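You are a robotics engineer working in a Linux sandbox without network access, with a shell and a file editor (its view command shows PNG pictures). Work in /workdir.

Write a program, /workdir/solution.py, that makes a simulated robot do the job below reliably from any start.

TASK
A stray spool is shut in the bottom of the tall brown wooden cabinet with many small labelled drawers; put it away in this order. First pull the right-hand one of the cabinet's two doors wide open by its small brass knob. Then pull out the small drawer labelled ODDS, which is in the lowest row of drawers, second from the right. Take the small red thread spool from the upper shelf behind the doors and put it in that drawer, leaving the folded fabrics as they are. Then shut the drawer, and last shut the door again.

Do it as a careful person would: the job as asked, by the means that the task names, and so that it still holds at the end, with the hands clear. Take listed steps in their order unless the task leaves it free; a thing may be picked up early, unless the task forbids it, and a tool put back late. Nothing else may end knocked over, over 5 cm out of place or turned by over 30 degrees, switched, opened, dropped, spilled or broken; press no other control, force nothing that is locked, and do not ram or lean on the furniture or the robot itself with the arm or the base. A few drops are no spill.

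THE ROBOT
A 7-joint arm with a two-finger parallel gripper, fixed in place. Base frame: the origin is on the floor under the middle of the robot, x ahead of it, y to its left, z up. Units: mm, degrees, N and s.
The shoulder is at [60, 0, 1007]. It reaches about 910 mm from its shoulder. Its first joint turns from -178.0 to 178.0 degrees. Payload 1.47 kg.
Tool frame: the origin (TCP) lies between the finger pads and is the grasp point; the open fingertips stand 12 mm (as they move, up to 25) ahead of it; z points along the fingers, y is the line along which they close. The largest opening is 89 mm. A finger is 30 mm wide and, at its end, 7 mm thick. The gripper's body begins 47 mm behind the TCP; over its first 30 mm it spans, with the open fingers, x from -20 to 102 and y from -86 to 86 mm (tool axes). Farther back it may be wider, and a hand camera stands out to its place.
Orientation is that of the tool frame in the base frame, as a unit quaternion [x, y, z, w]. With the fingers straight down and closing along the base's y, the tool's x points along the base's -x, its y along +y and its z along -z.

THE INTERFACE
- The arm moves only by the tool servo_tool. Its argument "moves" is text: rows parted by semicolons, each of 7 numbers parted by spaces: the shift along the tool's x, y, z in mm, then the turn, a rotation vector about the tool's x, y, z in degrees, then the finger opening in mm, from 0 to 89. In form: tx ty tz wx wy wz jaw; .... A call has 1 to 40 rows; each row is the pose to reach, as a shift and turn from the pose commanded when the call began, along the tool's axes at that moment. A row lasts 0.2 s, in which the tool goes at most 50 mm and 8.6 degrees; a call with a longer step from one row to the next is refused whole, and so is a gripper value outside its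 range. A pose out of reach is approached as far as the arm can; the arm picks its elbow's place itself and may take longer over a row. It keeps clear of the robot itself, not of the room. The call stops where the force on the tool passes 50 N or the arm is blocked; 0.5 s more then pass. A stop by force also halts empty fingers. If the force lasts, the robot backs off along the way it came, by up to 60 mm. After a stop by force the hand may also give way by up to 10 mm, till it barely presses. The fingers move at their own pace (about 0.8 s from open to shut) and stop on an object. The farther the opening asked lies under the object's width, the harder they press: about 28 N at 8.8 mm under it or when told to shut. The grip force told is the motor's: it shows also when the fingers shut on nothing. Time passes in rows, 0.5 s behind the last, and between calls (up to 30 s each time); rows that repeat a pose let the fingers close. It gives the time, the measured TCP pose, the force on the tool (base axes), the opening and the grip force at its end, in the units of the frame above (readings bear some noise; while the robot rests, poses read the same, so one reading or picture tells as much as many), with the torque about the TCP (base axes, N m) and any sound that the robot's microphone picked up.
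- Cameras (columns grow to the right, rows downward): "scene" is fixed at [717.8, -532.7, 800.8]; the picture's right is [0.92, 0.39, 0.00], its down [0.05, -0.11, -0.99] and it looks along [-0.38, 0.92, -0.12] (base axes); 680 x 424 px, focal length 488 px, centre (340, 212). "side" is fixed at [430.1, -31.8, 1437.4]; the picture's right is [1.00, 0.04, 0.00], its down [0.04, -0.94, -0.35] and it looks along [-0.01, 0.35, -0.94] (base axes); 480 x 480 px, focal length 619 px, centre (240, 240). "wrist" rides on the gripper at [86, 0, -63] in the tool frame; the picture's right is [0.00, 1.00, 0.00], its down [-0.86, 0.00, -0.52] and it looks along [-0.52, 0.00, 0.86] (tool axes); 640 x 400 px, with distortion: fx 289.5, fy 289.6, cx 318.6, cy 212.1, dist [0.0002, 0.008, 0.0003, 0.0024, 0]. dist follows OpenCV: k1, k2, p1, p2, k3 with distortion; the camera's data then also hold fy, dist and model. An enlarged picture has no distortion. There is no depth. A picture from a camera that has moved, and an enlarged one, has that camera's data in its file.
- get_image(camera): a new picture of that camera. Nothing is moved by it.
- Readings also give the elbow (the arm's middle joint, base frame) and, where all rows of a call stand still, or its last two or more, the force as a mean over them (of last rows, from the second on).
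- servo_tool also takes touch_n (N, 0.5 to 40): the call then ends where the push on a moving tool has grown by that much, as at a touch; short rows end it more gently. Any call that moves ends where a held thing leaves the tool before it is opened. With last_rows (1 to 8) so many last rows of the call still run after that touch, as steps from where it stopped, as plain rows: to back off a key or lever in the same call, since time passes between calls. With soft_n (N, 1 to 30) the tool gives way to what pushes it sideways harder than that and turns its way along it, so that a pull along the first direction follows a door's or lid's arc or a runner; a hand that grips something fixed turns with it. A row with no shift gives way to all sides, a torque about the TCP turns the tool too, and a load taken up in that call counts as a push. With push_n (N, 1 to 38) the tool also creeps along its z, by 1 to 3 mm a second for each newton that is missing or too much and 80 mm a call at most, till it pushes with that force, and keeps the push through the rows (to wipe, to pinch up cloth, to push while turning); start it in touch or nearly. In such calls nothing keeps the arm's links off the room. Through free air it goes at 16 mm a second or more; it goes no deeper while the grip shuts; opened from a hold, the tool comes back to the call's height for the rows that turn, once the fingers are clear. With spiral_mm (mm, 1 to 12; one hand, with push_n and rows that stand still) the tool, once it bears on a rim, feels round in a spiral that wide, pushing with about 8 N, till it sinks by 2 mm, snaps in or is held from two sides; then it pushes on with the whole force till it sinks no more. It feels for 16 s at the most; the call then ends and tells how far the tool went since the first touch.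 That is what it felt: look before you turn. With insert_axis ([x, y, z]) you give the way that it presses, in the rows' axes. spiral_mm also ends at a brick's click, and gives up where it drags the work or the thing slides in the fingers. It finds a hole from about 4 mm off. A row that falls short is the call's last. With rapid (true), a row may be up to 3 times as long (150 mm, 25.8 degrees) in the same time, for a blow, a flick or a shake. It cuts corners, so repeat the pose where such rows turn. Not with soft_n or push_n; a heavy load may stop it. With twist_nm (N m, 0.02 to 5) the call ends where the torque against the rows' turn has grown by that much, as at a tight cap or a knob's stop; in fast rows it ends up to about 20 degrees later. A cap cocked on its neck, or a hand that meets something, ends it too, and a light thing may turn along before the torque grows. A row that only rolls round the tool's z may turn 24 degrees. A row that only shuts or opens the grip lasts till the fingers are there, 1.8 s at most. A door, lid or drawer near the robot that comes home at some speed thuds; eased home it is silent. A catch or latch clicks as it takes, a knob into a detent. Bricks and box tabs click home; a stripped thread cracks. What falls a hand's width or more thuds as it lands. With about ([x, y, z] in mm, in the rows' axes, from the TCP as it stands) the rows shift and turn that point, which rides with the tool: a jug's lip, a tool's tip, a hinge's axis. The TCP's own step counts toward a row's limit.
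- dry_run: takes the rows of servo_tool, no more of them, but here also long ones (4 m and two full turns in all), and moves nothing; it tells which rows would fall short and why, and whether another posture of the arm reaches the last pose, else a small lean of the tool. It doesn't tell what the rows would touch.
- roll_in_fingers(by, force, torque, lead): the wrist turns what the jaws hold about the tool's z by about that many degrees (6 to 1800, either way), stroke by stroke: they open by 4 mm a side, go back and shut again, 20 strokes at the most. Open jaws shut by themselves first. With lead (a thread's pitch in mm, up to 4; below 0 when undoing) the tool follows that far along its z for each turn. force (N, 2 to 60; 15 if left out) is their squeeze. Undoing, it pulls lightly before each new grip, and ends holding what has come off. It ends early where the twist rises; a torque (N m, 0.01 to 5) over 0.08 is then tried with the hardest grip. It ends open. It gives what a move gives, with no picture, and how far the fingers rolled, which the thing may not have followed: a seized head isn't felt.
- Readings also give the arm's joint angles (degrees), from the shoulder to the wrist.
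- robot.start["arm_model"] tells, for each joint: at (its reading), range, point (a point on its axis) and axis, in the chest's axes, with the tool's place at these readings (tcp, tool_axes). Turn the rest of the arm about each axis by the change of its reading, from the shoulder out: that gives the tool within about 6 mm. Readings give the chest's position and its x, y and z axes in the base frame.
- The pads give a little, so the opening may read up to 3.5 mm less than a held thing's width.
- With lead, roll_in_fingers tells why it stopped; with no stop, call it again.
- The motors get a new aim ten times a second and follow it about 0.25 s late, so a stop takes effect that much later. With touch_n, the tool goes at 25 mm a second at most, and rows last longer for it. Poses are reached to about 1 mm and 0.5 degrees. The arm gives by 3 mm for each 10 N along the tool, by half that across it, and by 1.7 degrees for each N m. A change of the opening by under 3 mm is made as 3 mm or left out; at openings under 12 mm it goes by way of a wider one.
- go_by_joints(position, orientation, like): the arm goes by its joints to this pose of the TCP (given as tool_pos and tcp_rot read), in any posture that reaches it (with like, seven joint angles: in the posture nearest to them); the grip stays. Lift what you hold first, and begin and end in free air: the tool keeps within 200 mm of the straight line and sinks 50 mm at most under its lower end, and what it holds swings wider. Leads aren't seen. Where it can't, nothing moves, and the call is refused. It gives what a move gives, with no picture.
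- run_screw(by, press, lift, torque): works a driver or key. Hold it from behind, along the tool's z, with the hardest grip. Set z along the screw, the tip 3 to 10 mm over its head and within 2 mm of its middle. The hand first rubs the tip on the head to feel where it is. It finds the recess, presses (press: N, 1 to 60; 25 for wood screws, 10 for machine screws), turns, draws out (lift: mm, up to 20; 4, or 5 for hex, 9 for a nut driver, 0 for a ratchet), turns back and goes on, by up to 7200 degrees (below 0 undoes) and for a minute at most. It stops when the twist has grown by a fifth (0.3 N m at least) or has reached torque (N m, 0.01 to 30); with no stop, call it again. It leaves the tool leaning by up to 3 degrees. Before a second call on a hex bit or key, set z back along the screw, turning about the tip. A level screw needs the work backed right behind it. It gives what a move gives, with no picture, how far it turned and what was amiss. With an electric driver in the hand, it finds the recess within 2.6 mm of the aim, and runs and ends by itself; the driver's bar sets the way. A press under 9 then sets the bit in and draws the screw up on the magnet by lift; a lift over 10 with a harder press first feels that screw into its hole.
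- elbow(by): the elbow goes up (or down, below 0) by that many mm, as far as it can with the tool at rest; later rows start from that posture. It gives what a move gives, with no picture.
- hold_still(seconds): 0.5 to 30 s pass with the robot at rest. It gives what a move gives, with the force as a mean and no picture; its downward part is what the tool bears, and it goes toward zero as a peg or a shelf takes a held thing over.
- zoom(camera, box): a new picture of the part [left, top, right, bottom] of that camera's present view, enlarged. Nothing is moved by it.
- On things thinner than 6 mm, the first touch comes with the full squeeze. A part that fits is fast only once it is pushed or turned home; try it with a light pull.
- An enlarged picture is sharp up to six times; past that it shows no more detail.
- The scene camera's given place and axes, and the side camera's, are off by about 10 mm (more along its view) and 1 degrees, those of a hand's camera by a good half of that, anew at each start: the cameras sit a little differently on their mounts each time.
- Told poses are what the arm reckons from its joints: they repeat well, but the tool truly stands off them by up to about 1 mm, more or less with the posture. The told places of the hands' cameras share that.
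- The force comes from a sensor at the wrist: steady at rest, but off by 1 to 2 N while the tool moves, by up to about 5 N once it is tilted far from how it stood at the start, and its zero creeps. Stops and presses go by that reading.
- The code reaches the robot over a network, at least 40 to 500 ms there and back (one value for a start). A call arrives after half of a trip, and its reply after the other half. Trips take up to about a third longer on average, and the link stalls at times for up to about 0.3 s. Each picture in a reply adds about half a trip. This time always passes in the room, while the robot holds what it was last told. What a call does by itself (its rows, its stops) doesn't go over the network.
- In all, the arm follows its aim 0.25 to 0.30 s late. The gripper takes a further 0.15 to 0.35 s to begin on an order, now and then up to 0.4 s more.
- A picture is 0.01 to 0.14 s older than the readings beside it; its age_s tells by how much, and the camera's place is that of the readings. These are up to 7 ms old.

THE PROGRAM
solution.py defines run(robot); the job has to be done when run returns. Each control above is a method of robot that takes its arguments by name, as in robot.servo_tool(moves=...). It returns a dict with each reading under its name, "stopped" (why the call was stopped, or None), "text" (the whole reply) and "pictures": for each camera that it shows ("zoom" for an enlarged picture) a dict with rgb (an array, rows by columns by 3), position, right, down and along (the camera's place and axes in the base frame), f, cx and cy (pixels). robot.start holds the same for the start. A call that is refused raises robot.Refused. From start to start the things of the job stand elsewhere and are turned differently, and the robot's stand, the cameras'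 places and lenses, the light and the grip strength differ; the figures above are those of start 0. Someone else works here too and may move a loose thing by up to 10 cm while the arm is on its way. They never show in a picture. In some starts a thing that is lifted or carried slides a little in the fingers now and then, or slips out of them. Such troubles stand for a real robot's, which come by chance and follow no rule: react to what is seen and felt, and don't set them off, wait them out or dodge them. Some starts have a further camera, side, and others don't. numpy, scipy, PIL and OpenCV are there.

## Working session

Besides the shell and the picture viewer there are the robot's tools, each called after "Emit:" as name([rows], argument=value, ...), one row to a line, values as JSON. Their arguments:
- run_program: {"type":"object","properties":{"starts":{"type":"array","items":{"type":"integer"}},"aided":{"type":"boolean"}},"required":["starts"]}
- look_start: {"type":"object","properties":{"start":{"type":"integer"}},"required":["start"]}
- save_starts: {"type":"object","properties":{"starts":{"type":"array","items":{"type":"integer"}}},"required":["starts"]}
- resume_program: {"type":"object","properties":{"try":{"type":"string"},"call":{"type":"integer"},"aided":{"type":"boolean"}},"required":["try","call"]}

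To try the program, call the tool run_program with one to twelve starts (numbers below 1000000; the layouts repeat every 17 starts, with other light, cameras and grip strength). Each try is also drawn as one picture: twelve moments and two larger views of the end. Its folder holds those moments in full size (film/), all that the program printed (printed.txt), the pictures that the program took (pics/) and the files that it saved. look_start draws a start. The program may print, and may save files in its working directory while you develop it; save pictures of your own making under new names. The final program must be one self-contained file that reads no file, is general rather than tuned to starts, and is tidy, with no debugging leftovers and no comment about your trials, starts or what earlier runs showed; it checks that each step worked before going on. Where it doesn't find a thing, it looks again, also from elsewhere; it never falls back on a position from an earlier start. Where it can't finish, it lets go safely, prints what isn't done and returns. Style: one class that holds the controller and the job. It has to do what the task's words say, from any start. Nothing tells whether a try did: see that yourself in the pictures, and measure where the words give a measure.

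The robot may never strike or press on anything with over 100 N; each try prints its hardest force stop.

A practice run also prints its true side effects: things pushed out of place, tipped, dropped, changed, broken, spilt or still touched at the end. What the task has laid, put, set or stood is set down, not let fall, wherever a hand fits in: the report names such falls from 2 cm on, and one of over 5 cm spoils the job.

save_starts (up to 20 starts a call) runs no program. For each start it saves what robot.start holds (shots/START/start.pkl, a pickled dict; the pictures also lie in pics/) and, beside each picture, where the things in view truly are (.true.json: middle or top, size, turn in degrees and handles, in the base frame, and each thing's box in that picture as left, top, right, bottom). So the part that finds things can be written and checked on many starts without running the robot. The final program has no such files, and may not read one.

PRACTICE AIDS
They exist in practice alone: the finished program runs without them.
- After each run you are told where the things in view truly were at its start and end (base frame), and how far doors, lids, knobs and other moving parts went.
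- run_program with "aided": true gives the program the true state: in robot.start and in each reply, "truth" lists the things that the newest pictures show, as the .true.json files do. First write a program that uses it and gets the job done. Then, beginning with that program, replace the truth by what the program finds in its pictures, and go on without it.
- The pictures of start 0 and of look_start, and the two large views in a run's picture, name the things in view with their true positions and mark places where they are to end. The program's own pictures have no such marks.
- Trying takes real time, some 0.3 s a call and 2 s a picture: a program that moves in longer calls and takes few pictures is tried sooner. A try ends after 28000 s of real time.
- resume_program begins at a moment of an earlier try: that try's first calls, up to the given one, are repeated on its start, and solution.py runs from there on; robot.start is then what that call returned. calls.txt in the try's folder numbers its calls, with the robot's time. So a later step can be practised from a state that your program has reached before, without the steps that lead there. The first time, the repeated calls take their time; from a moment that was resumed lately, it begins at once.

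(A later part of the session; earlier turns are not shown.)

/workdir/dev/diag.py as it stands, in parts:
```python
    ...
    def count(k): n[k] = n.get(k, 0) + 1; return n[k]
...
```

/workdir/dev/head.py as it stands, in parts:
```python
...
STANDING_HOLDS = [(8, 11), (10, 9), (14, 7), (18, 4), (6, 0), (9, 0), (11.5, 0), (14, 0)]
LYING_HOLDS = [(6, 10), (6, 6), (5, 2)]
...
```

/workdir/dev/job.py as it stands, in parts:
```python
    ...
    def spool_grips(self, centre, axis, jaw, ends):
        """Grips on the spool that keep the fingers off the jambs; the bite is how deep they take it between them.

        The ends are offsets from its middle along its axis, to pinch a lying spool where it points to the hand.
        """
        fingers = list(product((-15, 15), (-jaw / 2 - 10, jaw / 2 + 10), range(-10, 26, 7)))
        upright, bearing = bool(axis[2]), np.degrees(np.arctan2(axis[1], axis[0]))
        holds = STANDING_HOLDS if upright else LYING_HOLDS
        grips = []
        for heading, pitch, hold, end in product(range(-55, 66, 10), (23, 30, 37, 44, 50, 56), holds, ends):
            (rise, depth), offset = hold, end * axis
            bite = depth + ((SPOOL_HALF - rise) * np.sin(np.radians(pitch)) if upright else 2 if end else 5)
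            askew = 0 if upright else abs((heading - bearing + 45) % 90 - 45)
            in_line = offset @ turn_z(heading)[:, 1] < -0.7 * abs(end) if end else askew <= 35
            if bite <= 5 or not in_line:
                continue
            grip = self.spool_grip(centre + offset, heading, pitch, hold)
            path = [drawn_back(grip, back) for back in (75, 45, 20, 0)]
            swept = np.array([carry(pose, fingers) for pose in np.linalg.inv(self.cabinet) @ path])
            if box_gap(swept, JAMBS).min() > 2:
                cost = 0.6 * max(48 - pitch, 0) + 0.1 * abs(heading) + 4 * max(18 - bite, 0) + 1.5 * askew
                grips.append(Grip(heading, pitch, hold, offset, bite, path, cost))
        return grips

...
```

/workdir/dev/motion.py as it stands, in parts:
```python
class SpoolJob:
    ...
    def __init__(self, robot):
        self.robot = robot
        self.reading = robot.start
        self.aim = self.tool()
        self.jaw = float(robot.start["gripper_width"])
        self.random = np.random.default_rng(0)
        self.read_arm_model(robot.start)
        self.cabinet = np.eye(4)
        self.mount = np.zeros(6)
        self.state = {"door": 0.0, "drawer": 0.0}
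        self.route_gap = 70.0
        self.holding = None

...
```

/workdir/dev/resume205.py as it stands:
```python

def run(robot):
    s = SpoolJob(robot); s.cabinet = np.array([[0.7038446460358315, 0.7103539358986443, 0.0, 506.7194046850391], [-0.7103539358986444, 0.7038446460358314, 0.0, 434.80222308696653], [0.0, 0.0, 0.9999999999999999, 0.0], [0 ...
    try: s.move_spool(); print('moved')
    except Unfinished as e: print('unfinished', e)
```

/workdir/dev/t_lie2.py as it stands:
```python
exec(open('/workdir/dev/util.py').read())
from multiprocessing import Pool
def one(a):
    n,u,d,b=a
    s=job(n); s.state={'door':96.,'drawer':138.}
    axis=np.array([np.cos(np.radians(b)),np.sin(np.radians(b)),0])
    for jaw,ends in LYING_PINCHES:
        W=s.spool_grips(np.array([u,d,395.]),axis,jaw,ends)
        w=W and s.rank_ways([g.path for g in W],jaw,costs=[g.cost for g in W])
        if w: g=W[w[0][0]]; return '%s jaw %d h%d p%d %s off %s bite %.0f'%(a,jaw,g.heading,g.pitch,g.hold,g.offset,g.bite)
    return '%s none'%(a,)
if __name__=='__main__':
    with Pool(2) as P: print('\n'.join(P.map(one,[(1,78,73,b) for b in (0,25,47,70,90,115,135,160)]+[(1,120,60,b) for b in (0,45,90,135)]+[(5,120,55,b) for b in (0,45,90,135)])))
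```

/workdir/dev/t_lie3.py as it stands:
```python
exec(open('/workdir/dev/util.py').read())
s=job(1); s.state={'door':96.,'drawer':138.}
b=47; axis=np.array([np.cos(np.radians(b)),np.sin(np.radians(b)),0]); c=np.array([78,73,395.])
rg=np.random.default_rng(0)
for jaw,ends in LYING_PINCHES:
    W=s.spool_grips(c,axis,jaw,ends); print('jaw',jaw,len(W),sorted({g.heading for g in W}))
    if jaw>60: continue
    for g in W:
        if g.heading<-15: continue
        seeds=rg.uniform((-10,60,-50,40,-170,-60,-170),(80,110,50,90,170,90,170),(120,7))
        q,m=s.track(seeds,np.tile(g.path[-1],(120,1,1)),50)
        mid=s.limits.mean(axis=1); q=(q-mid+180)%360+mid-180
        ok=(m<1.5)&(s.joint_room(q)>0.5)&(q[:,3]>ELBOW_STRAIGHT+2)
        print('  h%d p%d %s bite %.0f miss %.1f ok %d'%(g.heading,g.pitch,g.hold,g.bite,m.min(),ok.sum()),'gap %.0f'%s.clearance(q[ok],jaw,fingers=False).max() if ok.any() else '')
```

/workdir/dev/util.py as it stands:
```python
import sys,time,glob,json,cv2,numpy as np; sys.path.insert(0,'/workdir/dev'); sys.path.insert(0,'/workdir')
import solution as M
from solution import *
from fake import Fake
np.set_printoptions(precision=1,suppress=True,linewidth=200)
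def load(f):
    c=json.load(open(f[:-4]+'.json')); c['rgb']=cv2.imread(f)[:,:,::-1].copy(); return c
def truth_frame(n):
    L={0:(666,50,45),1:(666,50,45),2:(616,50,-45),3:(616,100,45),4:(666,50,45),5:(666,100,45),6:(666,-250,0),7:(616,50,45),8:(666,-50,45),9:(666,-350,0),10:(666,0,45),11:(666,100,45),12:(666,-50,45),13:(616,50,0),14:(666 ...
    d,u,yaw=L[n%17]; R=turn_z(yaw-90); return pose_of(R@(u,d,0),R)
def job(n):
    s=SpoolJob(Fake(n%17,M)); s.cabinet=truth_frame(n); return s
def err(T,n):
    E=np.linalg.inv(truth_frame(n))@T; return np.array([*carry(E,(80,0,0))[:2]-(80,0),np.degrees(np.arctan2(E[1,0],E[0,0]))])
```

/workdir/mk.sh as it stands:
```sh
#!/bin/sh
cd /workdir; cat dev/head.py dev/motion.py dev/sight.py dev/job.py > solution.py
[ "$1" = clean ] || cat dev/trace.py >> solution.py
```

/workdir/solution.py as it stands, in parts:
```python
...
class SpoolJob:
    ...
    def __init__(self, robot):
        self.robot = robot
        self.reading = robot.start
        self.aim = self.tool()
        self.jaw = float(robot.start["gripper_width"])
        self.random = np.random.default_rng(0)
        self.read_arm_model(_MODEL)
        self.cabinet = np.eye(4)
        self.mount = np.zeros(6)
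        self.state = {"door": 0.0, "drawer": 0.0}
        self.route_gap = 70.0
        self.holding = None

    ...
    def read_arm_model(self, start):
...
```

Emit:
resume_program(try="025_start205", call=85)

```text
start 205: the program crashed; ended at 138 s after 0 calls; force stops 0; side effects: none; picture: runs/027_start205/film.png
truly, at the start (base frame, mm): button cabinet right door middle [618.0, 335.0, 381.0], turned to 0.0 degrees (shut 0.0, open 100.0); odds drawer middle [646.0, 406.0, 728.0], slid to 0.0 (shut 0.0, open 144.0); thimbles drawer middle [646.0, 406.0, 898.0], slid to 0.0 (shut 0.0, open 144.0); beige large button drawer middle [646.0, 406.0, 983.0], slid to 0.0 (shut 0.0, open 144.0); tapes drawer middle [646.0, 406.0, 813.0], slid to 0.0 (shut 0.0, open 144.0); black large button drawer middle [561.0, 491.0, 898.0], slid to 0.0 (shut 0.0, open 144.0); brown large button drawer middle [561.0, 491.0, 983.0], slid to 0.0 (shut 0.0, open 144.0); chalk drawer middle [561.0, 491.0, 813.0], slid to 0.0 (shut 0.0, open 144.0); snaps drawer middle [731.0, 321.0, 898.0], slid to 0.0 (shut 0.0, open 144.0); cream large button drawer middle [731.0, 321.0, 983.0], slid to 0.0 (shut 0.0, open 144.0); tabs drawer middle [731.0, 321.0, 813.0], slid to 0.0 (shut 0.0, open 144.0); green large button drawer middle [646.0, 406.0, 1068.0], slid to 0.0 (shut 0.0, open 144.0); yellow large button drawer middle [561.0, 491.0, 1068.0], slid to 0.0 (shut 0.0, open 144.0); spares drawer middle [561.0, 491.0, 728.0], slid to 0.0 (shut 0.0, open 144.0); grey large button drawer middle [476.0, 576.0, 898.0], slid to 0.0 (shut 0.0, open 144.0); teal large button drawer middle [731.0, 321.0, 1068.0], slid to 0.0 (shut 0.0, open 144.0)
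truly, at the end (base frame, mm): button cabinet right door middle [617.0, 114.0, 381.0], turned to 95.7 degrees (shut 0.0, open 100.0); odds drawer middle [549.0, 309.0, 728.0], slid to 138.0 (shut 0.0, open 144.0); small plastic thread spool middle [613.0, 432.0, 395.0], turned 2.0 degrees; inside of the odds drawer top [566.0, 326.0, 709.0], turned -45.0 degrees; mends drawer middle [731.0, 321.0, 728.0], slid to 0.0 (shut 0.0, open 144.0); spares drawer middle [561.0, 491.0, 728.0], slid to 0.0 (shut 0.0, open 144.0); carded fat quarter middle [724.0, 433.0, 405.0], turned -46.0 degrees; tapes drawer middle [646.0, 406.0, 813.0], slid to 0.0 (shut 0.0, open 144.0); carded fat quarter middle [723.0, 432.0, 388.0], turned -46.0 degrees; tabs drawer middle [731.0, 321.0, 813.0], slid to 0.0 (shut 0.0, open 144.0); chalk drawer middle [561.0, 491.0, 813.0], slid to 0.0 (shut 0.0, open 144.0); carded fat quarter middle [603.0, 551.0, 405.0], turned -45.0 degrees; carded fat quarter middle [603.0, 551.0, 388.0], turned -45.0 degrees; button cabinet left door middle [405.0, 548.0, 381.0], turned to 0.0 degrees (shut 0.0, open 100.0); spools drawer middle [476.0, 576.0, 728.0], slid to 0.0 (shut 0.0, open 144.0); thimbles drawer middle [646.0, 406.0, 898.0], slid to 0.0 (shut 0.0, open 144.0)
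truly, parts that move: button cabinet right door turns from 0 (shut) to 100 (open) degrees: 0 at the start, 0 to 95.7 on the way, 95.7 at the end; odds drawer slides from 0 (shut) to 144 (open) mm: 0 at the start, 0 to 138 on the way, 138 at the end; thimbles drawer slides from 0 (shut) to 144 (open) mm: 0 at the start, 0 to 0 on the way, 0 at the end; beige large button drawer slides from 0 (shut) to 144 (open) mm: 0 at the start, 0 to 0 on the way, 0 at the end; tapes drawer slides from 0 (shut) to 144 (open) mm: 0 at the start, 0 to 0 on the way, 0 at the end; black large button drawer slides from 0 (shut) to 144 (open) mm: 0 at the start, 0 to 0 on the way, 0 at the end; brown large button drawer slides from 0 (shut) to 144 (open) mm: 0 at the start, 0 to 0 on the way, 0 at the end; chalk drawer slides from 0 (shut) to 144 (open) mm: 0 at the start, 0 to 0 on the way, 0 at the end
Traceback (most recent call last):
  File "solution.py", line 1094, in <module>
    _MODEL = {"arm_model": {"at": [41.47, 2.31, 1.96, 117.24, -0.11, 60.51, -136.55], "range": [[-175.0, 175.0], [-116.0, 118.0], [-175.0, 175.0], [-3.0, 181.0], [-175.0, 175.0], [-95.0, 178.0], [-175.0, 175.0]], "point": [[60.0, 0.0, 0.0], [60.0, 0.0, 0.0], [68.9, 7.8, 292.8], [107.0, 43.9, 290.6], [351.0, 275.1, 189.2], [351.0, 275.1, 189.2], [406.1, 327.3, 92.1]], "axis": [[0.0, 0.0, 1.0], [-0.6622, 0.7494, 0.0], [0.0303, 0.0267, 0.9992], [-0.6874, 0.7263, 0.0014], [0.6314, 0.5985, -0.4932], [-0.6881, 0.7256, -0.0003], [-0.0005, -0.0009, -1.0]], "slides": [false, false, false, false, false, false, false], "tcp": [406.0, 327.1, -57.7], "tool_axes": [[-1.0, -0.0004, 0.0005], [-0.0004, 1.0, -0.0009], [-0.0005, -0.0009, -1.0]]}, "chest position": [0.1, 0.0, 1006.9], "chest axes": [[1.0, 0.0, 0.0], [0.0, 1.0, 0.0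], [0.0, 0.0, 1.0]]}
                                                                                                                                                                                                                                                                                                                                                                                                                                                                                                                                                                                      ^^^^^
NameError: name 'false' is not defined. Did you mean: 'False'?
```

```bash
cd /workdir && ./mk.sh clean && sed -i 's/if g.heading<-15: continue/if g.heading<-5: continue/' dev/t_lie3.py && OMP_NUM_THREADS=1 python dev/t_lie3.py; python - <<'EOF'
import numpy as np
for h in (-15,-5,5):
    f=np.array([-np.sin(np.radians(h)),np.cos(np.radians(h))]); a=np.array([np.cos(np.radians(47)),np.sin(np.radians(47))]); print(h,f@a)
EOF
```

```text
jaw 66.0 163 [-55, -45, -35, -15, 15, 25, 35, 45, 55, 65]
jaw 54.0 42 [-55, -45, -15, -5]
  h-5 p23 (6, 10) bite 12 miss 0.0 ok 6 gap -13
  h-5 p23 (6, 6) bite 8 miss 0.0 ok 26 gap -14
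  h-5 p30 (6, 10) bite 12 miss 0.0 ok 15 gap -13
  h-5 p30 (6, 6) bite 8 miss 0.0 ok 29 gap -13
  h-5 p37 (6, 10) bite 12 miss 5.8 ok 0 
  h-5 p37 (6, 6) bite 8 miss 2.0 ok 0 
  h-5 p44 (6, 10) bite 12 miss 7.7 ok 0 
  h-5 p44 (6, 6) bite 8 miss 3.7 ok 0 
  h-5 p50 (6, 10) bite 12 miss 0.8 ok 0 
  h-5 p50 (6, 6) bite 8 miss 0.0 ok 0 
  h-5 p56 (6, 10) bite 12 miss 0.0 ok 5 gap 3
  h-5 p56 (6, 6) bite 8 miss 0.0 ok 20 gap 1
jaw 46.0 46 [-55, -25, -15, -5]
  h-5 p23 (6, 10) bite 12 miss 0.0 ok 19 gap -11
  h-5 p23 (6, 6) bite 8 miss 0.0 ok 25 gap -11
  h-5 p30 (6, 10) bite 12 miss 0.0 ok 23 gap -10
  h-5 p30 (6, 6) bite 8 miss 0.0 ok 35 gap -11
  h-5 p37 (6, 10) bite 12 miss 4.3 ok 0 
  h-5 p37 (6, 6) bite 8 miss 0.4 ok 0 
  h-5 p44 (6, 10) bite 12 miss 6.6 ok 0 
  h-5 p44 (6, 6) bite 8 miss 3.0 ok 0 
  h-5 p50 (6, 10) bite 12 miss 0.0 ok 0 
  h-5 p50 (6, 6) bite 8 miss 0.0 ok 3 gap -5
  h-5 p56 (6, 10) bite 12 miss 0.0 ok 13 gap 3
  h-5 p56 (6, 6) bite 8 miss 0.0 ok 45 gap 0
-15 0.8829475928589269
-5 0.7880107536067219
5 0.6691306063588582
```

```bash
cd /workdir && python - <<'EOF'
p='dev/job.py'; s=open(p).read()
a='''        holds = STANDING_HOLDS if upright else LYING_HOLDS
'''
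b='''        holds = STANDING_HOLDS if upright else LYING_HOLDS
        pitches = (23, 30, 37, 44, 50, 56) if upright else (23, 30, 37, 44, 50, 56, 59, 62)
'''
assert s.count(a)==1; s=s.replace(a,b)
a="product(range(-55, 66, 10), (23, 30, 37, 44, 50, 56), holds, ends)"
assert s.count(a)==1; s=s.replace(a,"product(range(-55, 66, 10), pitches, holds, ends)")
open(p,'w').write(s)
EOF
./mk.sh clean; OMP_NUM_THREADS=1 python dev/t_lie3.py | grep -E "jaw|p5[69]|p62"; OMP_NUM_THREADS=1 python dev/t_lie2.py | head -8
```

```text
jaw 66.0 220 [-55, -45, -35, -15, 15, 25, 35, 45, 55, 65]
jaw 54.0 58 [-55, -45, -15, -5]
  h-5 p56 (6, 10) bite 12 miss 0.0 ok 5 gap 3
  h-5 p56 (6, 6) bite 8 miss 0.0 ok 20 gap 1
  h-5 p59 (6, 10) bite 12 miss 0.0 ok 14 gap 6
  h-5 p59 (6, 6) bite 8 miss 0.0 ok 65 gap 4
  h-5 p62 (6, 10) bite 12 miss 0.0 ok 7 gap 9
  h-5 p62 (6, 6) bite 8 miss 0.0 ok 77 gap 7
jaw 46.0 62 [-55, -25, -15, -5]
  h-5 p56 (6, 10) bite 12 miss 0.0 ok 12 gap 3
  h-5 p56 (6, 6) bite 8 miss 0.0 ok 53 gap 0
  h-5 p59 (6, 10) bite 12 miss 0.0 ok 19 gap 5
  h-5 p59 (6, 6) bite 8 miss 0.0 ok 98 gap 3
  h-5 p62 (6, 10) bite 12 miss 0.0 ok 16 gap 8
  h-5 p62 (6, 6) bite 8 miss 0.0 ok 87 gap 6
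(1, 78, 73, 0) none
(1, 78, 73, 25) none
(1, 78, 73, 47) none
(1, 78, 73, 70) jaw 54 h15 p30 (6, 10) off [ -4.8 -13.2  -0. ] bite 12
(1, 78, 73, 90) jaw 54 h5 p30 (6, 6) off [ -0. -14.  -0.] bite 8
(1, 78, 73, 115) jaw 54 h15 p30 (6, 6) off [  5.9 -12.7  -0. ] bite 8
(1, 78, 73, 135) jaw 54 h5 p30 (6, 6) off [ 9.9 -9.9 -0. ] bite 8
(1, 78, 73, 160) none
```

```bash
cd /workdir && python - <<'EOF'
p='dev/job.py'; s=open(p).read()
s=s.replace('''        pitches = (23, 30, 37, 44, 50, 56) if upright else (23, 30, 37, 44, 50, 56, 59, 62)
''','').replace("product(range(-55, 66, 10), pitches, holds, ends)","product(range(-55, 66, 10), (23, 30, 37, 44, 50, 56), holds, ends)")
open(p,'w').write(s)
EOF
./mk.sh; cat dev/resume205.py >> solution.py; python - <<'EOF'
import pickle, numpy as np, json
s=open('/workdir/solution.py').read().replace('self.read_arm_model(robot.start)','self.read_arm_model(_MODEL)')
st=pickle.load(open('/workdir/shots/1/start.pkl','rb'))
m=json.loads(json.dumps({k:st[k] for k in ('arm_model','chest position','chest axes')}, default=lambda o: np.asarray(o).tolist()))
open('/workdir/solution.py','w').write(s+'\n_MODEL = '+repr(m)+'\n')
EOF
python -c "import runpy; print('run' in runpy.run_path('/workdir/solution.py'))"
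```

```text
True
```

Emit:
resume_program(try="025_start205", call=72)

```text
start 205: the program ran to its end; ended at 194 s after 47 calls; force stops 0; side effects: none; picture: runs/028_start205/film.png
truly, at the start (base frame, mm): button cabinet right door middle [618.0, 335.0, 381.0], turned to 0.0 degrees (shut 0.0, open 100.0); odds drawer middle [646.0, 406.0, 728.0], slid to 0.0 (shut 0.0, open 144.0); thimbles drawer middle [646.0, 406.0, 898.0], slid to 0.0 (shut 0.0, open 144.0); beige large button drawer middle [646.0, 406.0, 983.0], slid to 0.0 (shut 0.0, open 144.0); tapes drawer middle [646.0, 406.0, 813.0], slid to 0.0 (shut 0.0, open 144.0); black large button drawer middle [561.0, 491.0, 898.0], slid to 0.0 (shut 0.0, open 144.0); brown large button drawer middle [561.0, 491.0, 983.0], slid to 0.0 (shut 0.0, open 144.0); chalk drawer middle [561.0, 491.0, 813.0], slid to 0.0 (shut 0.0, open 144.0); snaps drawer middle [731.0, 321.0, 898.0], slid to 0.0 (shut 0.0, open 144.0); cream large button drawer middle [731.0, 321.0, 983.0], slid to 0.0 (shut 0.0, open 144.0); tabs drawer middle [731.0, 321.0, 813.0], slid to 0.0 (shut 0.0, open 144.0); green large button drawer middle [646.0, 406.0, 1068.0], slid to 0.0 (shut 0.0, open 144.0); yellow large button drawer middle [561.0, 491.0, 1068.0], slid to 0.0 (shut 0.0, open 144.0); spares drawer middle [561.0, 491.0, 728.0], slid to 0.0 (shut 0.0, open 144.0); grey large button drawer middle [476.0, 576.0, 898.0], slid to 0.0 (shut 0.0, open 144.0); teal large button drawer middle [731.0, 321.0, 1068.0], slid to 0.0 (shut 0.0, open 144.0)
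truly, at the end (base frame, mm): button cabinet right door middle [617.0, 114.0, 381.0], turned to 95.7 degrees (shut 0.0, open 100.0); odds drawer middle [550.0, 310.0, 728.0], slid to 136.6 (shut 0.0, open 144.0); small plastic thread spool middle [536.0, 297.0, 731.0], turned -46.0 degrees; inside of the odds drawer top [567.0, 327.0, 709.0], turned -45.0 degrees; thimbles drawer middle [646.0, 406.0, 898.0], slid to 0.0 (shut 0.0, open 144.0); tapes drawer middle [646.0, 406.0, 813.0], slid to 0.0 (shut 0.0, open 144.0); black large button drawer middle [561.0, 491.0, 898.0], slid to 0.0 (shut 0.0, open 144.0); beige large button drawer middle [646.0, 406.0, 983.0], slid to 0.0 (shut 0.0, open 144.0); chalk drawer middle [561.0, 491.0, 813.0], slid to 0.0 (shut 0.0, open 144.0); brown large button drawer middle [561.0, 491.0, 983.0], slid to 0.0 (shut 0.0, open 144.0); snaps drawer middle [731.0, 321.0, 898.0], slid to 0.0 (shut 0.0, open 144.0); tabs drawer middle [731.0, 321.0, 813.0], slid to 0.0 (shut 0.0, open 144.0); spares drawer middle [561.0, 491.0, 728.0], slid to 0.0 (shut 0.0, open 144.0); cream large button drawer middle [731.0, 321.0, 983.0], slid to 0.0 (shut 0.0, open 144.0); green large button drawer middle [646.0, 406.0, 1068.0], slid to 0.0 (shut 0.0, open 144.0); yellow large button drawer middle [561.0, 491.0, 1068.0], slid to 0.0 (shut 0.0, open 144.0)
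truly, parts that move: button cabinet right door turns from 0 (shut) to 100 (open) degrees: 0 at the start, 0 to 95.8 on the way, 95.7 at the end; odds drawer slides from 0 (shut) to 144 (open) mm: 0 at the start, 0 to 138 on the way, 136.6 at the end; thimbles drawer slides from 0 (shut) to 144 (open) mm: 0 at the start, 0 to 0 on the way, 0 at the end; beige large button drawer slides from 0 (shut) to 144 (open) mm: 0 at the start, 0 to 0 on the way, 0 at the end; tapes drawer slides from 0 (shut) to 144 (open) mm: 0 at the start, 0 to 0 on the way, 0 at the end; black large button drawer slides from 0 (shut) to 144 (open) mm: 0 at the start, 0 to 0 on the way, 0 at the end; brown large button drawer slides from 0 (shut) to 144 (open) mm: 0 at the start, 0 to 0 on the way, 0 at the end; chalk drawer slides from 0 (shut) to 144 (open) mm: 0 at the start, 0 to 0 on the way, 0 at the end
moved
```

```bash
cd /workdir && grep -v " joints OFF" runs/028_start205/log.txt | cut -c1-175 | head -48
```

```text
 115.7 begin 0 pos [ 135.3 -124.8  564.7] h0 p45 F [-0.6  0.3 -0.2] w 50.3 q [-27, 94, 47, 122, 4, -47, 98] gap 26   fk 0.4
 115.7 find_spool [146.   59.4 402. ] [0. 0. 1.] score 0.87
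 122.3 begin 293 pos [152.9 -18.2 455.7] h5 p50 F [-0.4  0.4 -0.2] w 50.3 q [-3, 104, 44, 78, 12, -23, 96] gap 17   fk 0.4
 122.3 find_spool [145.6  58.4 402. ] [0. 0. 1.] score 0.90
 122.3 find_spool [145.6  58.8 402. ] [0. 0. 1.] score 0.88
 125.0 glide pos [150.8  -2.3 447.2] h5 p50 F [-0.3  0.7 -0.3] w 50.3 q [1, 106, 44, 70, 13, -20, 97] gap 17  
 125.0 spool_score WATCH 0.24 at [-0.  4.  0.]
 127.0 glide pos [152.1 -18.1 455.8] h5 p50 F [-0.7  0.3 -0.7] w 50.3 q [-3, 105, 44, 78, 12, -23, 96] gap 17  
 127.0 take_spool -> False
 131.4 begin 0 pos [ 135.2 -125.1  565.3] h-0 p45 F [-0.6  0.7 -0.1] w 50.3 q [-28, 95, 48, 122, 4, -48, 95] gap 26   fk 0.8
 131.4 find_spool [113.2  43.  402. ] [0. 0. 1.] score 0.87
 139.0 begin 249 pos [106.4 -34.2 455.2] h-5 p50 F [-0.6 -0.   0.1] w 50.3 q [14, 97, 24, 83, 3, -36, 141] gap 28   fk 0.5
 139.0 find_spool [113.4  42.  402. ] [0. 0. 1.] score 0.92
 139.0 find_spool [113.2  42.6 402. ] [0. 0. 1.] score 0.89
 141.7 glide pos [108.4 -18.5 448.3] h-5 p50 F [-0.4  0.3 -0.5] w 50.3 q [16, 100, 25, 77, 4, -33, 141] gap 25  
 141.7 spool_score WATCH 0.92 at [0. 0. 0.]
 143.9 glide pos [108.6  -8.4 443.5] h-5 p50 F [-0.4  0.4 -0.3] w 50.3 q [17, 102, 25, 73, 4, -31, 140] gap 24  
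 143.9 spool_score WATCH 0.93 at [0. 0. 0.]
 146.1 glide pos [109.8   1.4 439.3] h-5 p50 F [-0.4  0.5 -0.2] w 50.3 q [19, 103, 25, 69, 5, -29, 140] gap 24  
 146.1 spool_score WATCH 0.91 at [0. 0. 0.]
 148.3 glide pos [110.6  11.2 434.2] h-5 p50 F [-0.4  0.3 -0.4] w 50.3 q [20, 106, 25, 64, 6, -26, 140] gap 27  
 148.3 spool_score WATCH 0.91 at [0. 0. 0.]
 150.8 glide pos [111.3  21.3 429.5] h-5 p50 F [-0.2  0.4  0. ] w 50.3 q [22, 108, 24, 58, 7, -23, 140] gap 30  
 150.8 spool_score WATCH 0.83 at [-2. -2.  0.]
 153.4 glide pos [112.8  31.9 424.4] h-5 p50 F [-0.5  0.5 -0.3] w 50.3 q [24, 111, 24, 50, 8, -19, 140] gap 35  
 155.5 glide pos [112.8  32.  424.7] h-5 p50 F [-0.6  0.5 -0.2] w 30.8 q [24, 111, 24, 50, 8, -20, 140] gap 36  
 157.2 glide pos [112.4  26.5 434. ] h-5 p50 F [-0.6  0.6 -0.8] w 30.8 q [23, 107, 24, 57, 8, -22, 140] gap 26  
 159.3 glide pos [106.5 -34.7 455.5] h-5 p50 F [-0.6  0.8 -0.2] w 30.8 q [14, 97, 24, 84, 2, -36, 142] gap 29  
 159.3 take_spool -> True
   carry via [[120.0, -210.0, 540.0], [120.0, -210.0, 840.0], [120.0, -77.0, 857.0]] predicted [ 21.  14.  12. 131.  21.   9. 147.] gap 10
 167.0 glide pos [120.9 -79.2 857. ] h0 p62 F [-0.2  0.1 -0.1] w 30.8 q [21, 14, 12, 131, 23, 8, 145] gap 44  
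 167.0 carry_up -> 1
 169.1 glide pos [120.8 -78.1 787.2] h0 p62 F [-0.4  0.3  0. ] w 30.8 q [16, 25, 18, 130, 28, -2, 139] gap 33  
 174.5 glide pos [120.6 -78.4 758. ] h0 p62 F [-0.4  0.1  1.3] w 30.8 q [14, 31, 20, 129, 28, -6, 137] gap 13 stopped in row 23: the force on the tool changed by as much  
 176.6 glide pos [120.6 -78.4 758.1] h0 p62 F [-0.4  0.2  0.1] w 41.7 q [14, 30, 20, 129, 28, -6, 137] gap 10  
 179.5 glide pos [120.6 -77.7 856.8] h0 p62 F [-0.8  0.2 -0.3] w 41.7 q [24, 14, 9, 130, 25, 9, 144] gap 42  
 179.5 set_spool_down -> None
 193.2 glide pos [  90.  -109.8  879.6] h-30 p65 F [-0.4  0.3  0.1] w 49.5 q [18, 26, 33, 103, 137, -40, 60] gap 60  
 193.2 begin 9 pos [  90.  -109.8  879.6] h-30 p65 F [-0.4  0.3  0.1] w 49.5 q [18, 26, 33, 103, 137, -40, 60] gap 60   fk 0.4
 193.2 spool_in_drawer -> True
```

```bash
cd /workdir; ./mk.sh; python -c "import runpy; print('run' in runpy.run_path('/workdir/solution.py'))"
```

```text
True
```

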